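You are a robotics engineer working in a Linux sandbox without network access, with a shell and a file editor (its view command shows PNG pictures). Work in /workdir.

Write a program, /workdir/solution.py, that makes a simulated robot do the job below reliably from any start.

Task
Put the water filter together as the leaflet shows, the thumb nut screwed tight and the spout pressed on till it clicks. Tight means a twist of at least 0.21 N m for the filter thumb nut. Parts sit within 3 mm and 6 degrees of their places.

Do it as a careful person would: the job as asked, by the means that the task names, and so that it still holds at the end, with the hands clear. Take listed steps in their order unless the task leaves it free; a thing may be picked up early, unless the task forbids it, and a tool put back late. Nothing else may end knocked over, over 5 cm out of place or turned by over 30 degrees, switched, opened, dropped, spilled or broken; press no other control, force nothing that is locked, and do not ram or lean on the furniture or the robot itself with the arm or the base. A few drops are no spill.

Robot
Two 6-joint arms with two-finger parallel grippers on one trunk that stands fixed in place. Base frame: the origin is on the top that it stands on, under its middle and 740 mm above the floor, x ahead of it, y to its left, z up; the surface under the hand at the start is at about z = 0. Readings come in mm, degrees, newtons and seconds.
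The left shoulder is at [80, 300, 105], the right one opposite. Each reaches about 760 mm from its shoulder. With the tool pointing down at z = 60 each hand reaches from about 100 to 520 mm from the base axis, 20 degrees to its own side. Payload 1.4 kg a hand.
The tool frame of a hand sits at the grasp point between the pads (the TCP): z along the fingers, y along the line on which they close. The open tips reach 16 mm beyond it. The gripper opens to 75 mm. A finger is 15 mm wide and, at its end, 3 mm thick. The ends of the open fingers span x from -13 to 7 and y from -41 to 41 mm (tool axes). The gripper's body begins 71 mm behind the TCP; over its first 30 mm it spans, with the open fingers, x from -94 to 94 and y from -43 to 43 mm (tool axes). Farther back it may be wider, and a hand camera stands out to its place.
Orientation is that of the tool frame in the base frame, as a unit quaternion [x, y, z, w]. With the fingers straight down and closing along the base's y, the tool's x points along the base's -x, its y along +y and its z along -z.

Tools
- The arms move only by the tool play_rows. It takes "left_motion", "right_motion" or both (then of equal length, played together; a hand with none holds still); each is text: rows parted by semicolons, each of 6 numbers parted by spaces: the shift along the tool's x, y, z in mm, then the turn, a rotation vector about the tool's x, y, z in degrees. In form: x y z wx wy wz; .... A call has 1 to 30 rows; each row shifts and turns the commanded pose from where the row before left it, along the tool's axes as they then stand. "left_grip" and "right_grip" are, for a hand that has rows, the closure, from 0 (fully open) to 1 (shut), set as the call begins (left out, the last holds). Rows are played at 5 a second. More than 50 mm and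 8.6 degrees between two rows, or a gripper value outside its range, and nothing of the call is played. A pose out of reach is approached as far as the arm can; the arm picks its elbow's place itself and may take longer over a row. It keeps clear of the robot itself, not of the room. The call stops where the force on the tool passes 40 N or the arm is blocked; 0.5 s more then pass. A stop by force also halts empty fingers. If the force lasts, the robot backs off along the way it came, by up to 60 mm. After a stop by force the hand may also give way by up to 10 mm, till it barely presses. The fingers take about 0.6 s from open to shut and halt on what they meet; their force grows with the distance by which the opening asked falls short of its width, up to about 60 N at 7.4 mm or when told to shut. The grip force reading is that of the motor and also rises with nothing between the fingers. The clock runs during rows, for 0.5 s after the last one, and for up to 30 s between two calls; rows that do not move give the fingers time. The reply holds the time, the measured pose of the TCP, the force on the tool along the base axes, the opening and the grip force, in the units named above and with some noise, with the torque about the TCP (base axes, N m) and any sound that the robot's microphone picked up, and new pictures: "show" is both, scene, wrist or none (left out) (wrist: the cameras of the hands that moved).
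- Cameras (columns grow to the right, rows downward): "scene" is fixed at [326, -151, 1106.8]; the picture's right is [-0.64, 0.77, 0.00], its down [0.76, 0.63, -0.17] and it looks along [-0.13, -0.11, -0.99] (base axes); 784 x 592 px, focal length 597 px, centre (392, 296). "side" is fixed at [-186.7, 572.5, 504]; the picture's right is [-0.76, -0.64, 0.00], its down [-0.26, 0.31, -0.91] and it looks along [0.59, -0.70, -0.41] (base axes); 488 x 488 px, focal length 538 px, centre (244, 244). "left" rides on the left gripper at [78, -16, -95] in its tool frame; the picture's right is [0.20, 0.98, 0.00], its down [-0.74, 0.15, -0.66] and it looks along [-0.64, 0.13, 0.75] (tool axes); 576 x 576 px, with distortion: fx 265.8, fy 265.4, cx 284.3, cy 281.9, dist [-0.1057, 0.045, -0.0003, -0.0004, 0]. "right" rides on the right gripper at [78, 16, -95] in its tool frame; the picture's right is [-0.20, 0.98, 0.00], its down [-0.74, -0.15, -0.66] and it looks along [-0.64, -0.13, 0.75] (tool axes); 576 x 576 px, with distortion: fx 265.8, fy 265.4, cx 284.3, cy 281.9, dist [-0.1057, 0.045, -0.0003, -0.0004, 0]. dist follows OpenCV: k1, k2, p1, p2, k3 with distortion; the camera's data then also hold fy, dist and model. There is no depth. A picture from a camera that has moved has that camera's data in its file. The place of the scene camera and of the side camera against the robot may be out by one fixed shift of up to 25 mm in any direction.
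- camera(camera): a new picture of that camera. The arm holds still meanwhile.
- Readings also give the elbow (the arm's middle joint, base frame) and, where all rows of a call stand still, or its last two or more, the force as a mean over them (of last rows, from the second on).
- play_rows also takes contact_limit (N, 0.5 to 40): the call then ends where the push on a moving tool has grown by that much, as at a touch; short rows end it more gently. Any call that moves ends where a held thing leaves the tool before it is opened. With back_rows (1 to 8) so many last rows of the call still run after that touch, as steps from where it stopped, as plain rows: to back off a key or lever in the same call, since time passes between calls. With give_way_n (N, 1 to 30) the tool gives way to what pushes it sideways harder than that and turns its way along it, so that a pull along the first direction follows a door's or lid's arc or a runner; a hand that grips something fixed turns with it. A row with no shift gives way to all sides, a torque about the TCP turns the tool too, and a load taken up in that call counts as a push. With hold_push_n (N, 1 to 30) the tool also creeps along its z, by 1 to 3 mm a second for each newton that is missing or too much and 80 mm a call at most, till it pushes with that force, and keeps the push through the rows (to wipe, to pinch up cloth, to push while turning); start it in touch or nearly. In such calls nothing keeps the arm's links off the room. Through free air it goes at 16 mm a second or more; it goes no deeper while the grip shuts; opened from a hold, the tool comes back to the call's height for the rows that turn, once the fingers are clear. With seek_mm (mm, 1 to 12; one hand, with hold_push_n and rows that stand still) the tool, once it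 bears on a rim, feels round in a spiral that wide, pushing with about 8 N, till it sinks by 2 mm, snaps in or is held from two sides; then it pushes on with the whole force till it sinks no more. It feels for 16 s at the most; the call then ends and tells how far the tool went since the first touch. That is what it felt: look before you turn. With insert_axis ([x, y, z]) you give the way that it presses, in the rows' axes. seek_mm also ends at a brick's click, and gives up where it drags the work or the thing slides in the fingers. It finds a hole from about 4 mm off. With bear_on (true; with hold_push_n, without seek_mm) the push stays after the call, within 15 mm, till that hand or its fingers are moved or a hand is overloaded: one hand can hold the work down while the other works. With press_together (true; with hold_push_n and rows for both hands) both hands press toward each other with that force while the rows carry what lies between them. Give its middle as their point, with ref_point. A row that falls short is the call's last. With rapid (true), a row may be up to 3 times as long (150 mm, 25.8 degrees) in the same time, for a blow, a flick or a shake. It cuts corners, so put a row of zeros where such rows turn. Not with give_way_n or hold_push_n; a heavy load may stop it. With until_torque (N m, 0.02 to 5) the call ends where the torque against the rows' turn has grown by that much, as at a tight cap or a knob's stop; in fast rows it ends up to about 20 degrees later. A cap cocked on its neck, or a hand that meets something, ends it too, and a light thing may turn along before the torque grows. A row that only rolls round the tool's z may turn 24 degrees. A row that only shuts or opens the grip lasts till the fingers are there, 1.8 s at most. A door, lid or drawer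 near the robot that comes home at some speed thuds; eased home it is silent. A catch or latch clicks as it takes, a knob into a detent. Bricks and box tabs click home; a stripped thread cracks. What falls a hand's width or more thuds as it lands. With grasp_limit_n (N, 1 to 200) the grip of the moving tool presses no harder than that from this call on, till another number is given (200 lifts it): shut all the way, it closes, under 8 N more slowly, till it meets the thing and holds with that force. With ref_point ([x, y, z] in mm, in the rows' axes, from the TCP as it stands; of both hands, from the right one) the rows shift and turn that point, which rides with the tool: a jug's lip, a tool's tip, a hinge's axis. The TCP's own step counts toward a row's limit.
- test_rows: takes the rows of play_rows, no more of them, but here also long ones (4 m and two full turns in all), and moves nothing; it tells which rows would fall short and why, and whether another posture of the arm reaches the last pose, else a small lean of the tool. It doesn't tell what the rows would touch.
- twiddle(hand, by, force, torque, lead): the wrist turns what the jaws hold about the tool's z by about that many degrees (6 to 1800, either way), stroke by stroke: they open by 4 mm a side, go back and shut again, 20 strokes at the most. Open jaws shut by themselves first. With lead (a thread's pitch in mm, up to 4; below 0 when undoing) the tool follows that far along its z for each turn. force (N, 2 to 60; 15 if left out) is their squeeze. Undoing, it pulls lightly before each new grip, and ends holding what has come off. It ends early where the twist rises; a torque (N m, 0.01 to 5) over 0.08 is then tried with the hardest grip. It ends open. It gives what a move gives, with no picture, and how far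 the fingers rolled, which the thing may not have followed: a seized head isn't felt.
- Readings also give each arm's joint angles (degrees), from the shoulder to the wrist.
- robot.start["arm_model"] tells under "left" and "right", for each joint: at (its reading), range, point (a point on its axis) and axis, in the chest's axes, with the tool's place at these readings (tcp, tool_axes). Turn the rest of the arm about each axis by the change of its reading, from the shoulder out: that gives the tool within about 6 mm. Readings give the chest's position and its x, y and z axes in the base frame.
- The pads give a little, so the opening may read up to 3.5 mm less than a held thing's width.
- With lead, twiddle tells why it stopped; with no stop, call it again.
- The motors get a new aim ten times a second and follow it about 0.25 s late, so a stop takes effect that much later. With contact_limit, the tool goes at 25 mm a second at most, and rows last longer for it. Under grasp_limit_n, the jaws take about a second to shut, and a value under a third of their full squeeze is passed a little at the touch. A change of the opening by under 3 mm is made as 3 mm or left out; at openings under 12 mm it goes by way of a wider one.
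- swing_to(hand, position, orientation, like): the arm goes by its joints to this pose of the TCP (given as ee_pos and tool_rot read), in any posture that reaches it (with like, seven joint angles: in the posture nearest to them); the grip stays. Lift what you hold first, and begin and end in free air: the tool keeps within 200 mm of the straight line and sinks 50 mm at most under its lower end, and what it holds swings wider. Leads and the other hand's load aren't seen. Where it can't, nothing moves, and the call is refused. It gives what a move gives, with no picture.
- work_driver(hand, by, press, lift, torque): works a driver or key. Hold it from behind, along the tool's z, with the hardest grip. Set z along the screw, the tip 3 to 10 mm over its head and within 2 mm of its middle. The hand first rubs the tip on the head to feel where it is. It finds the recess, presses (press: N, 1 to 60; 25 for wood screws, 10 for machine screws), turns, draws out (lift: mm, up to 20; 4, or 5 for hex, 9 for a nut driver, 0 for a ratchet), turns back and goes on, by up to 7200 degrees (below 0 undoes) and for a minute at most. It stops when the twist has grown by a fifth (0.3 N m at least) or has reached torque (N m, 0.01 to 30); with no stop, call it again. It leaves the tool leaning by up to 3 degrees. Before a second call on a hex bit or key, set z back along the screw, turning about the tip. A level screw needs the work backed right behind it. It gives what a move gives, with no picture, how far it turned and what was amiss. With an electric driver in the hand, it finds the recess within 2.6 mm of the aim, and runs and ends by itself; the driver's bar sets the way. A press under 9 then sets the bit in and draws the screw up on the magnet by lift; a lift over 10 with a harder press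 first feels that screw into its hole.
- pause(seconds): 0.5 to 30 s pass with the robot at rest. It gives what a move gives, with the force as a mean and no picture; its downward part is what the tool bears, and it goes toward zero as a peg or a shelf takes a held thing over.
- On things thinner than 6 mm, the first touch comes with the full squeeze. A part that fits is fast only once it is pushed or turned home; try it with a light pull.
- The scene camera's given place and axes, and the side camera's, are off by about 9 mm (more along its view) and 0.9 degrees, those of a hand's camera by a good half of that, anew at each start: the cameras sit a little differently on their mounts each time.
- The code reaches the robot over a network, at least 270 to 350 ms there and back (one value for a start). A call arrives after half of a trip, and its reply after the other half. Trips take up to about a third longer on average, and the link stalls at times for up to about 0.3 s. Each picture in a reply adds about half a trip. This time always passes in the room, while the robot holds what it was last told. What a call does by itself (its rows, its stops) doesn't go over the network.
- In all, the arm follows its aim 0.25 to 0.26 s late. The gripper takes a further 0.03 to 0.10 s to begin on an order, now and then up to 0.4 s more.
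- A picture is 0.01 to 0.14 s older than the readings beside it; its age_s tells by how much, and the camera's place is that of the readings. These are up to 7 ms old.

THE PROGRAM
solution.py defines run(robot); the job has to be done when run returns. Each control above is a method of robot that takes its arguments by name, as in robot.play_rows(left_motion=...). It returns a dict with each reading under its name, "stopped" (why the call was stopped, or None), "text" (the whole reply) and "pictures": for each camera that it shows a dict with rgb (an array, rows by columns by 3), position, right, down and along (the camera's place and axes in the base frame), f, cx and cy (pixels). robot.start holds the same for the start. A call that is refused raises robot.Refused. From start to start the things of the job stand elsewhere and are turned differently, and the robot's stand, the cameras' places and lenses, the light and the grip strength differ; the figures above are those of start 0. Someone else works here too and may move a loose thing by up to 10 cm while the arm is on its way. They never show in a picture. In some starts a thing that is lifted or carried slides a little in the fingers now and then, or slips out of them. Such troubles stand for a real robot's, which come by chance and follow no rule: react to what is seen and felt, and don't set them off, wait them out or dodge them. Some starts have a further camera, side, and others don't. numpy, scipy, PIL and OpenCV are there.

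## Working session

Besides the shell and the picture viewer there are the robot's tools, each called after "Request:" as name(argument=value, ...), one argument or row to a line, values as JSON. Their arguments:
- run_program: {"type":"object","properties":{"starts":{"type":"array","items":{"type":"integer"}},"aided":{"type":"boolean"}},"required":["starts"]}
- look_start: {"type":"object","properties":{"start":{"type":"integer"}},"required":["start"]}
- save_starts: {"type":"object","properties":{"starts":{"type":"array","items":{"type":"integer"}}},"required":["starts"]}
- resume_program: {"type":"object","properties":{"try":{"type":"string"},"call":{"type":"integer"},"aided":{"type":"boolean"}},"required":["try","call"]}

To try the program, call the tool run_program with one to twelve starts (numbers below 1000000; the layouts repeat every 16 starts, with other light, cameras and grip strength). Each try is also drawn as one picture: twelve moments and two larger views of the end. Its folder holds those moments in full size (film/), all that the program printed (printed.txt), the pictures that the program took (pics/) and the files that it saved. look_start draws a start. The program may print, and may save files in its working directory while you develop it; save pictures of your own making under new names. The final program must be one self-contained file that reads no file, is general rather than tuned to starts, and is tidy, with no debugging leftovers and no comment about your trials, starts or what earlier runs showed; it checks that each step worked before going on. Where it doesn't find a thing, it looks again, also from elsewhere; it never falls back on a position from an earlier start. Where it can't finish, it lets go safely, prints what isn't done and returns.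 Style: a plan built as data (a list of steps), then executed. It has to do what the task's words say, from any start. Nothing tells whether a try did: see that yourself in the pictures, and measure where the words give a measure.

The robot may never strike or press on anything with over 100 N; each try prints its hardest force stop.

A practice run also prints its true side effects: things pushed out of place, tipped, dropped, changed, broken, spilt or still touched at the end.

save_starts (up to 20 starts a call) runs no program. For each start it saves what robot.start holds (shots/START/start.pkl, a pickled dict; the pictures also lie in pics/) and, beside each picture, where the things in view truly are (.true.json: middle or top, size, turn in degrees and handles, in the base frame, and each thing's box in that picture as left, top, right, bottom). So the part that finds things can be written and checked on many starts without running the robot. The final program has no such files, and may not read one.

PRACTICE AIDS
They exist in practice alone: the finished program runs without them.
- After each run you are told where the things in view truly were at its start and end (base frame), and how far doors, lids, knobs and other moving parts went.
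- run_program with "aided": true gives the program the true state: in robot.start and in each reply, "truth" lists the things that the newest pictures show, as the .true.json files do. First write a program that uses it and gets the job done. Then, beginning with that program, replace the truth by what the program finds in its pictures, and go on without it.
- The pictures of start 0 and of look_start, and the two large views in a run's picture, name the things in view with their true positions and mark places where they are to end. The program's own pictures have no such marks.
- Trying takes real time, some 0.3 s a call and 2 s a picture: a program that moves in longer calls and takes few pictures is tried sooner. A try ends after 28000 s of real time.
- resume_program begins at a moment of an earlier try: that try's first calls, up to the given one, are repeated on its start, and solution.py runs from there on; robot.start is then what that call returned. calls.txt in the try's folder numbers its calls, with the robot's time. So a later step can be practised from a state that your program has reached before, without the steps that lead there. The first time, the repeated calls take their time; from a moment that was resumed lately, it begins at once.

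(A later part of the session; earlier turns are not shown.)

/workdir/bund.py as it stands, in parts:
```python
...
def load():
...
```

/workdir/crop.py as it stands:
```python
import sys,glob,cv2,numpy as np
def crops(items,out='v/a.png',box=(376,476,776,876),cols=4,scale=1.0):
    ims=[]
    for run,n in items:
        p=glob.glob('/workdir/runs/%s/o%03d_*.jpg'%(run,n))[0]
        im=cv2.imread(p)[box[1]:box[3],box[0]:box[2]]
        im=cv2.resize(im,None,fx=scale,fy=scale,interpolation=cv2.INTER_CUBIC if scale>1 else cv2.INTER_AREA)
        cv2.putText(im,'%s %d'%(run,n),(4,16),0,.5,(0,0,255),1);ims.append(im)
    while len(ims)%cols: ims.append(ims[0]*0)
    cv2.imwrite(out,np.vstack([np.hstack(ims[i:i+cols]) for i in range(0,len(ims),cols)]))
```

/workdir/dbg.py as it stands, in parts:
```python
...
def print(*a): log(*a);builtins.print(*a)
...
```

Request:
run_program(
  starts=[2,4,6,9,10,11,12,13,14,15],
  aided=true,
)

```text
start 2: the program ran to its end; ended at 967 s after 363 calls; force stops 0; side effects: none; picture: runs/029_start2/film.png
truly, at the start (base frame, mm): filter base middle [298.0, -250.0, 82.0], turned -25.0 degrees; seal ring middle [212.0, 147.0, 15.0], turned -89.0 degrees; strainer disc middle [260.0, -422.0, 17.0], turned -90.0 degrees; carbon cartridge middle [380.0, -490.0, 21.0], turned -90.0 degrees; strainer disc middle [260.0, -490.0, 17.0], turned -90.0 degrees; resin cartridge middle [380.0, -558.0, 21.0], turned -90.0 degrees; strainer disc middle [260.0, -558.0, 17.0], turned -90.0 degrees; mineral cartridge middle [380.0, -422.0, 21.0], turned -90.0 degrees; filter sleeve middle [372.0, 149.0, 64.0], turned -89.0 degrees; filter lid middle [288.0, 93.0, 14.0], turned -89.0 degrees; filter thumb nut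 middle [214.0, 38.0, 16.0], turned -89.0 degrees; filter spout middle [351.0, 34.0, 66.0], turned -179.0 degrees; small washing tub middle [305.0, -745.0, 45.0], turned -84.0 degrees; small yellow t-shirt middle [318.0, -749.0, 35.0], its own corners (two of the hem, then the upper outer ends) [[297.0, -802.0, 5.0], [299.0, -732.0, 5.0], [278.0, -666.0, 5.0], [362.0, -792.0, 5.0]], the middle of its top edge [332.0, -686.0, 35.0], 20% lying open; cartridge tray middle [330.0, -490.0, 9.0], turned -90.0 degrees; housing tray middle [288.0, 93.0, 10.0], turned -89.0 degrees
truly, at the end (base frame, mm): filter base middle [303.0, -189.0, 82.0], turned -24.0 degrees; seal ring middle [285.0, -180.0, 24.0], turned -129.0 degrees; strainer disc middle [285.0, -181.0, 26.0], turned -29.0 degrees; carbon cartridge middle [285.0, -181.0, 44.0], turned -29.0 degrees; strainer disc middle [284.0, -181.0, 62.0], turned -19.0 degrees; resin cartridge middle [284.0, -180.0, 81.0], turned -26.0 degrees; strainer disc middle [285.0, -181.0, 99.0], turned -10.0 degrees; mineral cartridge middle [284.0, -181.0, 118.0], turned -39.0 degrees; filter sleeve middle [285.0, -180.0, 84.0], turned -121.0 degrees; filter lid middle [285.0, -181.0, 144.0], turned -124.0 degrees; filter thumb nut middle [285.0, -181.0, 162.0], turned 170.0 degrees; filter spout middle [366.0, -217.0, 86.0], turned -24.0 degrees; cartridge tray middle [330.0, -490.0, 9.0], turned -90.0 degrees; orange flannel middle [30.0, 702.0, 234.0], its own corners [[26.0, 839.0, 144.0], [20.0, 575.0, 144.0], [31.0, 575.0, 149.0], [39.0, 832.0, 149.0]], 8% lying open; small washing tub middle [305.0, -745.0, 45.0], turned -84.0 degrees; small yellow t-shirt middle [318.0, -749.0, 35.0], its own corners (two of the hem,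 then the upper outer ends) [[297.0, -802.0, 5.0], [299.0, -732.0, 5.0], [278.0, -666.0, 5.0], [362.0, -792.0, 5.0]], the middle of its top edge [332.0, -686.0, 35.0], 20% lying open
DONE t 967

start 4: the program ran to its end; ended at 1105 s after 417 calls; force stops 0; side effects: none; picture: runs/029_start4/film.png
truly, at the start (base frame, mm): filter base middle [285.0, -258.0, 82.0], turned -4.0 degrees; seal ring middle [138.0, 109.0, 15.0], turned -73.0 degrees; strainer disc middle [210.0, -472.0, 17.0], turned -90.0 degrees; carbon cartridge middle [330.0, -540.0, 21.0], turned -90.0 degrees; strainer disc middle [210.0, -540.0, 17.0], turned -90.0 degrees; resin cartridge middle [330.0, -608.0, 21.0], turned -90.0 degrees; strainer disc middle [210.0, -608.0, 17.0], turned -90.0 degrees; mineral cartridge middle [330.0, -472.0, 21.0], turned -90.0 degrees; filter sleeve middle [291.0, 156.0, 64.0], turned -73.0 degrees; filter lid middle [225.0, 79.0, 14.0], turned -73.0 degrees; filter thumb nut middle [170.0, 4.0, 16.0], turned -73.0 degrees; filter spout middle [303.0, 40.0, 66.0], turned -163.0 degrees; filter leaflet middle [535.0, -339.0, 133.0], turned -88.0 degrees; housing tray middle [225.0, 79.0, 10.0], turned -73.0 degrees; cartridge tray middle [280.0, -540.0, 9.0], turned -90.0 degrees
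truly, at the end (base frame, mm): filter base middle [285.0, -258.0, 82.0], turned -5.0 degrees; seal ring middle [265.0, -256.0, 24.0], turned -140.0 degrees; strainer disc middle [265.0, -257.0, 26.0], turned -29.0 degrees; carbon cartridge middle [265.0, -256.0, 44.0], turned -37.0 degrees; strainer disc middle [264.0, -256.0, 62.0], turned -17.0 degrees; resin cartridge middle [265.0, -256.0, 81.0], turned -30.0 degrees; strainer disc middle [264.0, -256.0, 99.0], turned -13.0 degrees; mineral cartridge middle [264.0, -256.0, 118.0], turned -45.0 degrees; filter sleeve middle [264.0, -256.0, 84.0], turned -130.0 degrees; filter lid middle [264.0, -256.0, 144.0], turned -133.0 degrees; filter thumb nut middle [265.0, -256.0, 162.0], turned -180.0 degrees; filter spout middle [354.0, -263.0, 86.0], turned -5.0 degrees; cartridge tray middle [281.0, -540.0, 9.0], turned -90.0 degrees; orange flannel middle [-20.0, 652.0, 234.0], its own corners [[-24.0, 789.0, 144.0], [-30.0, 525.0, 144.0], [-19.0, 525.0, 149.0], [-11.0, 782.0, 149.0]], 8% lying open; small washing tub middle [265.0, -780.0, 45.0], turned -90.0 degrees; housing tray middle [226.0, 79.0, 10.0], turned -73.0 degrees
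fit the sleeve: the sleeve is not where it was
DONE t 1105

start 6: the program ran to its end; ended at 1005 s after 371 calls; force stops 0; side effects: none; picture: runs/029_start6/film.png
truly, at the start (base frame, mm): filter base middle [347.0, -240.0, 82.0], turned -119.0 degrees; seal ring middle [197.0, 116.0, 15.0], turned -74.0 degrees; strainer disc middle [260.0, -472.0, 17.0], turned -90.0 degrees; carbon cartridge middle [380.0, -540.0, 21.0], turned -90.0 degrees; strainer disc middle [260.0, -540.0, 17.0], turned -90.0 degrees; resin cartridge middle [380.0, -608.0, 21.0], turned -90.0 degrees; strainer disc middle [260.0, -608.0, 17.0], turned -90.0 degrees; mineral cartridge middle [380.0, -472.0, 21.0], turned -90.0 degrees; filter sleeve middle [351.0, 161.0, 64.0], turned -74.0 degrees; filter lid middle [285.0, 84.0, 14.0], turned -74.0 degrees; filter thumb nut middle [228.0, 10.0, 16.0], turned -74.0 degrees; filter spout middle [362.0, 44.0, 66.0], turned -164.0 degrees; cartridge tray middle [330.0, -540.0, 9.0], turned -90.0 degrees; housing tray middle [285.0, 84.0, 10.0], turned -74.0 degrees; small washing tub middle [315.0, -780.0, 45.0], turned -90.0 degrees; small yellow t-shirt middle [326.0, -788.0, 36.0], its own corners (two of the hem, then the upper outer ends) [[301.0, -836.0, 5.0], [309.0, -768.0, 5.0], [294.0, -704.0, 5.0], [367.0, -833.0, 5.0]], the middle of its top edge [344.0, -728.0, 40.0], 19% lying open
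truly, at the end (base frame, mm): filter base middle [347.0, -240.0, 82.0], turned -119.0 degrees; seal ring middle [356.0, -221.0, 24.0], turned -127.0 degrees; strainer disc middle [356.0, -222.0, 26.0], turned -31.0 degrees; carbon cartridge middle [356.0, -222.0, 44.0], turned -39.0 degrees; strainer disc middle [356.0, -222.0, 62.0], turned -23.0 degrees; resin cartridge middle [356.0, -222.0, 81.0], turned -27.0 degrees; strainer disc middle [356.0, -222.0, 99.0], turned -16.0 degrees; mineral cartridge middle [356.0, -222.0, 118.0], turned -48.0 degrees; filter sleeve middle [357.0, -223.0, 84.0], turned -121.0 degrees; filter lid middle [356.0, -222.0, 144.0], turned -124.0 degrees; filter thumb nut middle [356.0, -222.0, 162.0], turned 179.0 degrees; filter spout middle [312.0, -300.0, 86.0], turned -120.0 degrees; cartridge tray middle [330.0, -540.0, 9.0], turned -90.0 degrees; orange flannel middle [30.0, 652.0, 234.0], its own corners [[26.0, 789.0, 144.0], [20.0, 525.0, 144.0], [31.0, 525.0, 149.0], [39.0, 782.0, 149.0]], 8% lying open; housing tray middle [285.0, 84.0, 10.0], turned -74.0 degrees; small washing tub middle [315.0, -780.0, 45.0], turned -90.0 degrees
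DONE t 1005

start 9: the program ran to its end; ended at 1114 s after 409 calls; force stops 0; side effects: none; picture: runs/029_start9/film.png
truly, at the start (base frame, mm): filter base middle [305.0, -233.0, 82.0], turned 83.0 degrees; seal ring middle [158.0, 142.0, 15.0], turned -82.0 degrees; strainer disc middle [210.0, -422.0, 17.0], turned -90.0 degrees; carbon cartridge middle [330.0, -490.0, 21.0], turned -90.0 degrees; strainer disc middle [210.0, -490.0, 17.0], turned -90.0 degrees; resin cartridge middle [330.0, -558.0, 21.0], turned -90.0 degrees; strainer disc middle [210.0, -558.0, 17.0], turned -90.0 degrees; mineral cartridge middle [330.0, -422.0, 21.0], turned -90.0 degrees; filter sleeve middle [316.0, 166.0, 64.0], turned -82.0 degrees; filter lid middle [240.0, 99.0, 14.0], turned -82.0 degrees; filter thumb nut middle [174.0, 34.0, 16.0], turned -82.0 degrees; filter spout middle [311.0, 49.0, 66.0], turned -172.0 degrees; cartridge tray middle [280.0, -490.0, 9.0], turned -90.0 degrees; small washing tub middle [265.0, -730.0, 45.0], turned -90.0 degrees; small yellow t-shirt middle [276.0, -738.0, 36.0], its own corners (two of the hem, then the upper outer ends) [[251.0, -786.0, 5.0], [259.0, -718.0, 5.0], [244.0, -654.0, 5.0], [317.0, -783.0, 5.0]], the middle of its top edge [294.0, -678.0, 40.0], 19% lying open; housing tray middle [240.0, 99.0, 10.0], turned -82.0 degrees
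truly, at the end (base frame, mm): filter base middle [305.0, -233.0, 82.0], turned 82.0 degrees; seal ring middle [302.0, -253.0, 24.0], turned -147.0 degrees; strainer disc middle [302.0, -252.0, 26.0], turned -14.0 degrees; carbon cartridge middle [302.0, -252.0, 44.0], turned -48.0 degrees; strainer disc middle [302.0, -253.0, 62.0], turned -25.0 degrees; resin cartridge middle [302.0, -253.0, 81.0], turned -34.0 degrees; strainer disc middle [302.0, -253.0, 99.0], turned -16.0 degrees; mineral cartridge middle [302.0, -253.0, 118.0], turned -54.0 degrees; filter sleeve middle [303.0, -253.0, 84.0], turned -134.0 degrees; filter lid middle [303.0, -253.0, 144.0], turned -142.0 degrees; filter thumb nut middle [302.0, -253.0, 162.0], turned 161.0 degrees; filter spout middle [315.0, -164.0, 86.0], turned 81.0 degrees; cartridge tray middle [280.0, -490.0, 9.0], turned -90.0 degrees; small washing tub middle [265.0, -730.0, 45.0], turned -90.0 degrees; small yellow t-shirt middle [276.0, -738.0, 36.0], its own corners (two of the hem, then the upper outer ends) [[251.0, -786.0, 5.0], [259.0, -718.0, 5.0], [244.0, -654.0, 5.0], [317.0, -783.0, 5.0]], the middle of its top edge [294.0, -678.0, 40.0], 19% lying open; housing tray middle [240.0, 99.0, 10.0], turned -82.0 degrees
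DONE t 1114

start 10: the program ran to its end; ended at 1024 s after 380 calls; force stops 0; side effects: none; picture: runs/029_start10/film.png
truly, at the start (base frame, mm): filter base middle [277.0, -211.0, 82.0], turned -43.0 degrees; seal ring middle [195.0, 160.0, 15.0], turned -93.0 degrees; strainer disc middle [210.0, -422.0, 17.0], turned -90.0 degrees; carbon cartridge middle [330.0, -490.0, 21.0], turned -90.0 degrees; strainer disc middle [210.0, -490.0, 17.0], turned -90.0 degrees; resin cartridge middle [330.0, -558.0, 21.0], turned -90.0 degrees; strainer disc middle [210.0, -558.0, 17.0], turned -90.0 degrees; mineral cartridge middle [330.0, -422.0, 21.0], turned -90.0 degrees; filter sleeve middle [355.0, 152.0, 64.0], turned -93.0 degrees; filter lid middle [267.0, 101.0, 14.0], turned -93.0 degrees; filter thumb nut middle [190.0, 50.0, 16.0], turned -93.0 degrees; filter spout middle [327.0, 38.0, 66.0], turned 177.0 degrees; cartridge tray middle [280.0, -490.0, 9.0], turned -90.0 degrees; housing tray middle [267.0, 101.0, 10.0], turned -93.0 degrees; small washing tub middle [265.0, -730.0, 45.0], turned -90.0 degrees; small yellow t-shirt middle [276.0, -738.0, 36.0], its own corners (two of the hem, then the upper outer ends) [[251.0, -786.0, 5.0], [259.0, -718.0, 5.0], [244.0, -654.0, 5.0], [317.0, -783.0, 5.0]], the middle of its top edge [294.0, -678.0, 40.0], 19% lying open
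truly, at the end (base frame, mm): filter base middle [276.0, -211.0, 82.0], turned -44.0 degrees; seal ring middle [262.0, -197.0, 24.0], turned -147.0 degrees; strainer disc middle [262.0, -197.0, 26.0], turned -4.0 degrees; carbon cartridge middle [262.0, -197.0, 44.0], turned -25.0 degrees; strainer disc middle [261.0, -197.0, 62.0], turned -11.0 degrees; resin cartridge middle [261.0, -197.0, 81.0], turned -20.0 degrees; strainer disc middle [261.0, -197.0, 99.0], turned -3.0 degrees; mineral cartridge middle [262.0, -197.0, 118.0], turned -40.0 degrees; filter sleeve middle [261.0, -196.0, 84.0], turned -131.0 degrees; filter lid middle [262.0, -196.0, 144.0], turned -129.0 degrees; filter thumb nut middle [262.0, -197.0, 162.0], turned 176.0 degrees; filter spout middle [327.0, -258.0, 86.0], turned -44.0 degrees; cartridge tray middle [280.0, -490.0, 9.0], turned -90.0 degrees; small washing tub middle [265.0, -730.0, 45.0], turned -90.0 degrees; small yellow t-shirt middle [276.0, -738.0, 36.0], its own corners (two of the hem, then the upper outer ends) [[251.0, -786.0, 5.0], [259.0, -718.0, 5.0], [244.0, -654.0, 5.0], [317.0, -783.0, 5.0]], the middle of its top edge [294.0, -678.0, 40.0], 19% lying open; housing tray middle [267.0, 101.0, 10.0], turned -93.0 degrees
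DONE t 1024

start 11: the program ran to its end; ended at 1088 s after 426 calls; force stops 0; side effects: none; picture: runs/029_start11/film.png
truly, at the start (base frame, mm): filter base middle [382.0, -215.0, 82.0], turned 82.0 degrees; seal ring middle [217.0, 241.0, 15.0], turned -101.0 degrees; strainer disc middle [260.0, -372.0, 17.0], turned -90.0 degrees; carbon cartridge middle [380.0, -440.0, 21.0], turned -90.0 degrees; strainer disc middle [260.0, -440.0, 17.0], turned -90.0 degrees; resin cartridge middle [380.0, -508.0, 21.0], turned -90.0 degrees; strainer disc middle [260.0, -508.0, 17.0], turned -90.0 degrees; mineral cartridge middle [380.0, -372.0, 21.0], turned -90.0 degrees; filter sleeve middle [374.0, 211.0, 64.0], turned -101.0 degrees; filter lid middle [280.0, 173.0, 14.0], turned -101.0 degrees; filter thumb nut middle [196.0, 133.0, 16.0], turned -101.0 degrees; filter spout middle [330.0, 102.0, 66.0], turned 169.0 degrees; housing tray middle [280.0, 173.0, 10.0], turned -101.0 degrees; cartridge tray middle [330.0, -440.0, 9.0], turned -90.0 degrees; filter leaflet middle [597.0, -111.0, 133.0], turned -90.0 degrees; small washing tub middle [315.0, -680.0, 45.0], turned -90.0 degrees
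truly, at the end (base frame, mm): filter base middle [382.0, -216.0, 82.0], turned 82.0 degrees; seal ring middle [380.0, -235.0, 24.0], turned -176.0 degrees; strainer disc middle [380.0, -235.0, 26.0], turned -46.0 degrees; carbon cartridge middle [380.0, -236.0, 44.0], turned -58.0 degrees; strainer disc middle [380.0, -235.0, 62.0], turned -40.0 degrees; resin cartridge middle [380.0, -235.0, 81.0], turned -44.0 degrees; strainer disc middle [380.0, -235.0, 99.0], turned -30.0 degrees; mineral cartridge middle [380.0, -235.0, 118.0], turned -64.0 degrees; filter sleeve middle [380.0, -235.0, 84.0], turned -156.0 degrees; filter lid middle [380.0, -235.0, 144.0], turned -157.0 degrees; filter thumb nut middle [380.0, -235.0, 162.0], turned 130.0 degrees; filter spout middle [393.0, -147.0, 86.0], turned 81.0 degrees; cartridge tray middle [330.0, -439.0, 9.0], turned -90.0 degrees; housing tray middle [279.0, 175.0, 10.0], turned -101.0 degrees; small washing tub middle [315.0, -680.0, 45.0], turned -90.0 degrees; small yellow t-shirt middle [326.0, -688.0, 36.0], its own corners (two of the hem, then the upper outer ends) [[301.0, -736.0, 5.0], [309.0, -668.0, 5.0], [294.0, -604.0, 5.0], [367.0, -733.0, 5.0]], the middle of its top edge [344.0, -628.0, 40.0], 19% lying open
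fit the sleeve: the sleeve is not where it was
fit the sleeve: the sleeve is not where it was
DONE t 1087

start 12: the program ran to its end; ended at 1054 s after 408 calls; force stops 0; side effects: none; picture: runs/029_start12/film.png
truly, at the start (base frame, mm): filter base middle [321.0, -191.0, 82.0], turned 136.0 degrees; seal ring middle [191.0, 172.0, 15.0], turned -103.0 degrees; strainer disc middle [210.0, -422.0, 17.0], turned -90.0 degrees; carbon cartridge middle [330.0, -490.0, 21.0], turned -90.0 degrees; strainer disc middle [210.0, -490.0, 17.0], turned -90.0 degrees; resin cartridge middle [330.0, -558.0, 21.0], turned -90.0 degrees; strainer disc middle [210.0, -558.0, 17.0], turned -90.0 degrees; mineral cartridge middle [330.0, -422.0, 21.0], turned -90.0 degrees; filter sleeve middle [347.0, 135.0, 64.0], turned -103.0 degrees; filter lid middle [251.0, 101.0, 14.0], turned -103.0 degrees; filter thumb nut middle [166.0, 65.0, 16.0], turned -103.0 degrees; filter spout middle [298.0, 28.0, 66.0], turned 167.0 degrees; small washing tub middle [257.0, -736.0, 45.0], turned -89.0 degrees; small yellow t-shirt middle [269.0, -742.0, 35.0], its own corners (two of the hem, then the upper outer ends) [[245.0, -792.0, 5.0], [252.0, -722.0, 5.0], [236.0, -656.0, 5.0], [311.0, -787.0, 5.0]], the middle of its top edge [288.0, -680.0, 37.0], 20% lying open; cartridge tray middle [280.0, -490.0, 9.0], turned -90.0 degrees; housing tray middle [251.0, 101.0, 10.0], turned -103.0 degrees
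truly, at the end (base frame, mm): filter base middle [321.0, -190.0, 82.0], turned 135.0 degrees; seal ring middle [335.0, -204.0, 24.0], turned -162.0 degrees; strainer disc middle [335.0, -205.0, 26.0], turned -6.0 degrees; carbon cartridge middle [335.0, -204.0, 44.0], turned -34.0 degrees; strainer disc middle [335.0, -205.0, 62.0], turned -18.0 degrees; resin cartridge middle [335.0, -204.0, 81.0], turned -26.0 degrees; strainer disc middle [335.0, -205.0, 99.0], turned -5.0 degrees; mineral cartridge middle [334.0, -204.0, 118.0], turned -46.0 degrees; filter sleeve middle [336.0, -204.0, 84.0], turned -144.0 degrees; filter lid middle [335.0, -204.0, 144.0], turned -150.0 degrees; filter thumb nut middle [335.0, -204.0, 162.0], turned 133.0 degrees; filter spout middle [272.0, -141.0, 86.0], turned 136.0 degrees; cartridge tray middle [280.0, -490.0, 9.0], turned -90.0 degrees; small washing tub middle [257.0, -736.0, 45.0], turned -89.0 degrees; small yellow t-shirt middle [269.0, -742.0, 35.0], its own corners (two of the hem, then the upper outer ends) [[245.0, -792.0, 5.0], [252.0, -722.0, 5.0], [236.0, -656.0, 5.0], [311.0, -787.0, 5.0]], the middle of its top edge [288.0, -680.0, 37.0], 20% lying open; housing tray middle [252.0, 101.0, 10.0], turned -103.0 degrees
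DONE t 1054

start 13: the program ran to its end; ended at 1093 s after 426 calls; force stops 0; side effects: none; picture: runs/029_start13/film.png
truly, at the start (base frame, mm): filter base middle [321.0, -220.0, 82.0], turned -171.0 degrees; seal ring middle [217.0, 210.0, 15.0], turned -98.0 degrees; strainer disc middle [260.0, -372.0, 17.0], turned -90.0 degrees; carbon cartridge middle [380.0, -440.0, 21.0], turned -90.0 degrees; strainer disc middle [260.0, -440.0, 17.0], turned -90.0 degrees; resin cartridge middle [380.0, -508.0, 21.0], turned -90.0 degrees; strainer disc middle [260.0, -508.0, 17.0], turned -90.0 degrees; mineral cartridge middle [380.0, -372.0, 21.0], turned -90.0 degrees; filter sleeve middle [375.0, 188.0, 64.0], turned -98.0 degrees; filter lid middle [283.0, 145.0, 14.0], turned -98.0 degrees; filter thumb nut middle [201.0, 101.0, 16.0], turned -98.0 degrees; filter spout middle [337.0, 77.0, 66.0], turned 172.0 degrees; cartridge tray middle [330.0, -440.0, 9.0], turned -90.0 degrees; housing tray middle [283.0, 145.0, 10.0], turned -98.0 degrees; filter leaflet middle [588.0, -161.0, 133.0], turned -92.0 degrees; small washing tub middle [315.0, -680.0, 45.0], turned -90.0 degrees
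truly, at the end (base frame, mm): filter base middle [322.0, -220.0, 82.0], turned -171.0 degrees; seal ring middle [341.0, -216.0, 24.0], turned -156.0 degrees; strainer disc middle [341.0, -216.0, 26.0], turned -43.0 degrees; carbon cartridge middle [341.0, -216.0, 44.0], turned -31.0 degrees; strainer disc middle [341.0, -217.0, 62.0], turned -27.0 degrees; resin cartridge middle [341.0, -217.0, 81.0], turned -29.0 degrees; strainer disc middle [341.0, -216.0, 99.0], turned -25.0 degrees; mineral cartridge middle [341.0, -216.0, 118.0], turned -19.0 degrees; filter sleeve middle [342.0, -216.0, 84.0], turned -149.0 degrees; filter lid middle [342.0, -216.0, 144.0], turned -147.0 degrees; filter thumb nut middle [341.0, -216.0, 162.0], turned 144.0 degrees; filter spout middle [253.0, -230.0, 86.0], turned -172.0 degrees; cartridge tray middle [330.0, -440.0, 9.0], turned -90.0 degrees; small washing tub middle [315.0, -680.0, 45.0], turned -90.0 degrees; small yellow t-shirt middle [326.0, -688.0, 36.0], its own corners (two of the hem, then the upper outer ends) [[301.0, -736.0, 5.0], [309.0, -668.0, 5.0], [294.0, -604.0, 5.0], [367.0, -733.0, 5.0]], the middle of its top edge [344.0, -628.0, 40.0], 19% lying open; housing tray middle [283.0, 145.0, 10.0], turned -98.0 degrees
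  ! 155 play_rows ['stopped in row 6 (right hand): the held thing left the tool; the commanded pose is now the measured one']
fit the mineral cartridge: the right arm was stopped (stopped in row 6 (right hand): the held thing left the tool; the commanded pose is now the measured one)
DONE t 1093

start 14: the program ran to its end; ended at 1030 s after 396 calls; force stops 0; side effects: none; picture: runs/029_start14/film.png
truly, at the start (base frame, mm): filter base middle [286.0, -193.0, 82.0], turned -2.0 degrees; seal ring middle [154.0, 161.0, 15.0], turned -95.0 degrees; strainer disc middle [210.0, -422.0, 17.0], turned -90.0 degrees; carbon cartridge middle [330.0, -490.0, 21.0], turned -90.0 degrees; strainer disc middle [210.0, -490.0, 17.0], turned -90.0 degrees; resin cartridge middle [330.0, -558.0, 21.0], turned -90.0 degrees; strainer disc middle [210.0, -558.0, 17.0], turned -90.0 degrees; mineral cartridge middle [330.0, -422.0, 21.0], turned -90.0 degrees; filter sleeve middle [313.0, 148.0, 64.0], turned -95.0 degrees; filter lid middle [224.0, 100.0, 14.0], turned -95.0 degrees; filter thumb nut middle [144.0, 52.0, 16.0], turned -95.0 degrees; filter spout middle [281.0, 35.0, 66.0], turned 175.0 degrees; cartridge tray middle [280.0, -490.0, 9.0], turned -90.0 degrees; small washing tub middle [265.0, -730.0, 45.0], turned -90.0 degrees; small yellow t-shirt middle [276.0, -738.0, 36.0], its own corners (two of the hem, then the upper outer ends) [[251.0, -786.0, 5.0], [259.0, -718.0, 5.0], [244.0, -654.0, 5.0], [317.0, -783.0, 5.0]], the middle of its top edge [294.0, -678.0, 40.0], 19% lying open; housing tray middle [224.0, 100.0, 10.0], turned -95.0 degrees
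truly, at the end (base frame, mm): filter base middle [285.0, -193.0, 82.0], turned -2.0 degrees; seal ring middle [266.0, -192.0, 24.0], turned -142.0 degrees; strainer disc middle [265.0, -193.0, 26.0], turned -2.0 degrees; carbon cartridge middle [266.0, -192.0, 44.0], turned -23.0 degrees; strainer disc middle [265.0, -193.0, 62.0], turned -10.0 degrees; resin cartridge middle [266.0, -193.0, 81.0], turned -16.0 degrees; strainer disc middle [265.0, -193.0, 99.0], turned -5.0 degrees; mineral cartridge middle [265.0, -193.0, 118.0], turned -40.0 degrees; filter sleeve middle [265.0, -193.0, 84.0], turned -132.0 degrees; filter lid middle [265.0, -193.0, 144.0], turned -141.0 degrees; filter thumb nut middle [265.0, -193.0, 162.0], turned 142.0 degrees; filter spout middle [355.0, -195.0, 86.0], turned -2.0 degrees; cartridge tray middle [281.0, -490.0, 9.0], turned -90.0 degrees; small washing tub middle [265.0, -730.0, 45.0], turned -90.0 degrees; small yellow t-shirt middle [276.0, -738.0, 36.0], its own corners (two of the hem, then the upper outer ends) [[251.0, -786.0, 5.0], [259.0, -718.0, 5.0], [244.0, -654.0, 5.0], [317.0, -783.0, 5.0]], the middle of its top edge [294.0, -678.0, 40.0], 19% lying open; housing tray middle [224.0, 100.0, 10.0], turned -95.0 degrees
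  ! 324 play_rows ["row 1 (row 1: the arm can't take that pose from this posture; short by 0.0 mm and 3.0 degrees)"]
screw the thumb nut tight: the right arm was stopped (row 1 (row 1: the arm can't take that pose from this posture; short by 0.0 mm and 3.0 degrees))
DONE t 1030

start 15: the program ran to its end; ended at 1380 s after 485 calls; force stops 0; side effects: none; picture: runs/029_start15/film.png
truly, at the start (base frame, mm): filter base middle [356.0, 71.0, 82.0], turned 15.0 degrees; seal ring middle [191.0, 411.0, 15.0], turned -90.0 degrees; strainer disc middle [260.0, -172.0, 17.0], turned -90.0 degrees; carbon cartridge middle [380.0, -240.0, 21.0], turned -90.0 degrees; strainer disc middle [260.0, -240.0, 17.0], turned -90.0 degrees; resin cartridge middle [380.0, -308.0, 21.0], turned -90.0 degrees; strainer disc middle [260.0, -308.0, 17.0], turned -90.0 degrees; mineral cartridge middle [380.0, -172.0, 21.0], turned -90.0 degrees; filter sleeve middle [351.0, 411.0, 64.0], turned -90.0 degrees; filter lid middle [267.0, 356.0, 14.0], turned -90.0 degrees; filter thumb nut middle [192.0, 301.0, 16.0], turned -90.0 degrees; filter spout middle [329.0, 296.0, 66.0], turned -180.0 degrees; cartridge tray middle [330.0, -240.0, 9.0], turned -90.0 degrees; housing tray middle [267.0, 356.0, 10.0], turned -90.0 degrees; small yellow t-shirt middle [326.0, -488.0, 36.0], its own corners (two of the hem, then the upper outer ends) [[301.0, -536.0, 5.0], [309.0, -468.0, 5.0], [294.0, -404.0, 5.0], [367.0, -533.0, 5.0]], the middle of its top edge [344.0, -428.0, 40.0], 19% lying open; small washing tub middle [315.0, -480.0, 45.0], turned -90.0 degrees
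truly, at the end (base frame, mm): filter base middle [356.0, 71.0, 82.0], turned 15.0 degrees; seal ring middle [337.0, 66.0, 24.0], turned -131.0 degrees; strainer disc middle [337.0, 66.0, 26.0], turned -60.0 degrees; carbon cartridge middle [336.0, 67.0, 44.0], turned -51.0 degrees; strainer disc middle [336.0, 66.0, 62.0], turned -57.0 degrees; resin cartridge middle [336.0, 66.0, 81.0], turned -32.0 degrees; strainer disc middle [336.0, 67.0, 99.0], turned -20.0 degrees; filter sleeve middle [337.0, 67.0, 84.0], turned -154.0 degrees; filter lid middle [337.0, 67.0, 144.0], turned -157.0 degrees; filter thumb nut middle [337.0, 66.0, 162.0], turned 115.0 degrees; filter spout middle [315.0, 318.0, 13.0], turned -116.0 degrees; housing tray middle [267.0, 356.0, 10.0], turned -90.0 degrees; small yellow t-shirt middle [326.0, -488.0, 36.0], its own corners (two of the hem, then the upper outer ends) [[301.0, -536.0, 5.0], [309.0, -468.0, 5.0], [294.0, -404.0, 5.0], [367.0, -533.0, 5.0]], the middle of its top edge [344.0, -428.0, 40.0], 19% lying open; small washing tub middle [315.0, -480.0, 45.0], turned -90.0 degrees; cartridge tray middle [330.0, -240.0, 9.0], turned -90.0 degrees
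  ! 360 play_rows ["row 1 (row 1: the arm can't take that pose from this posture; short by 0.0 mm and 3.0 degrees)"]
screw the thumb nut tight: the left arm was stopped (row 1 (row 1: the arm can't take that pose from this posture; short by 0.0 mm and 3.0 degrees))
  ! 377 play_rows ["row 1 (row 1: the arm can't take that pose from this posture; short by 0.0 mm and 3.0 degrees)"]
screw the thumb nut tight: the left arm was stopped (row 1 (row 1: the arm can't take that pose from this posture; short by 0.0 mm and 3.0 degrees))
  ! 405 play_rows ['stopped in row 5 (left hand): the held thing left the tool; the commanded pose is now the measured one']
set the spout on its nipple: the left arm was stopped (stopped in row 5 (left hand): the held thing left the tool; the commanded pose is now the measured one)
STOPPED 13 Trouble('the spout is nowhere to be seen')
```

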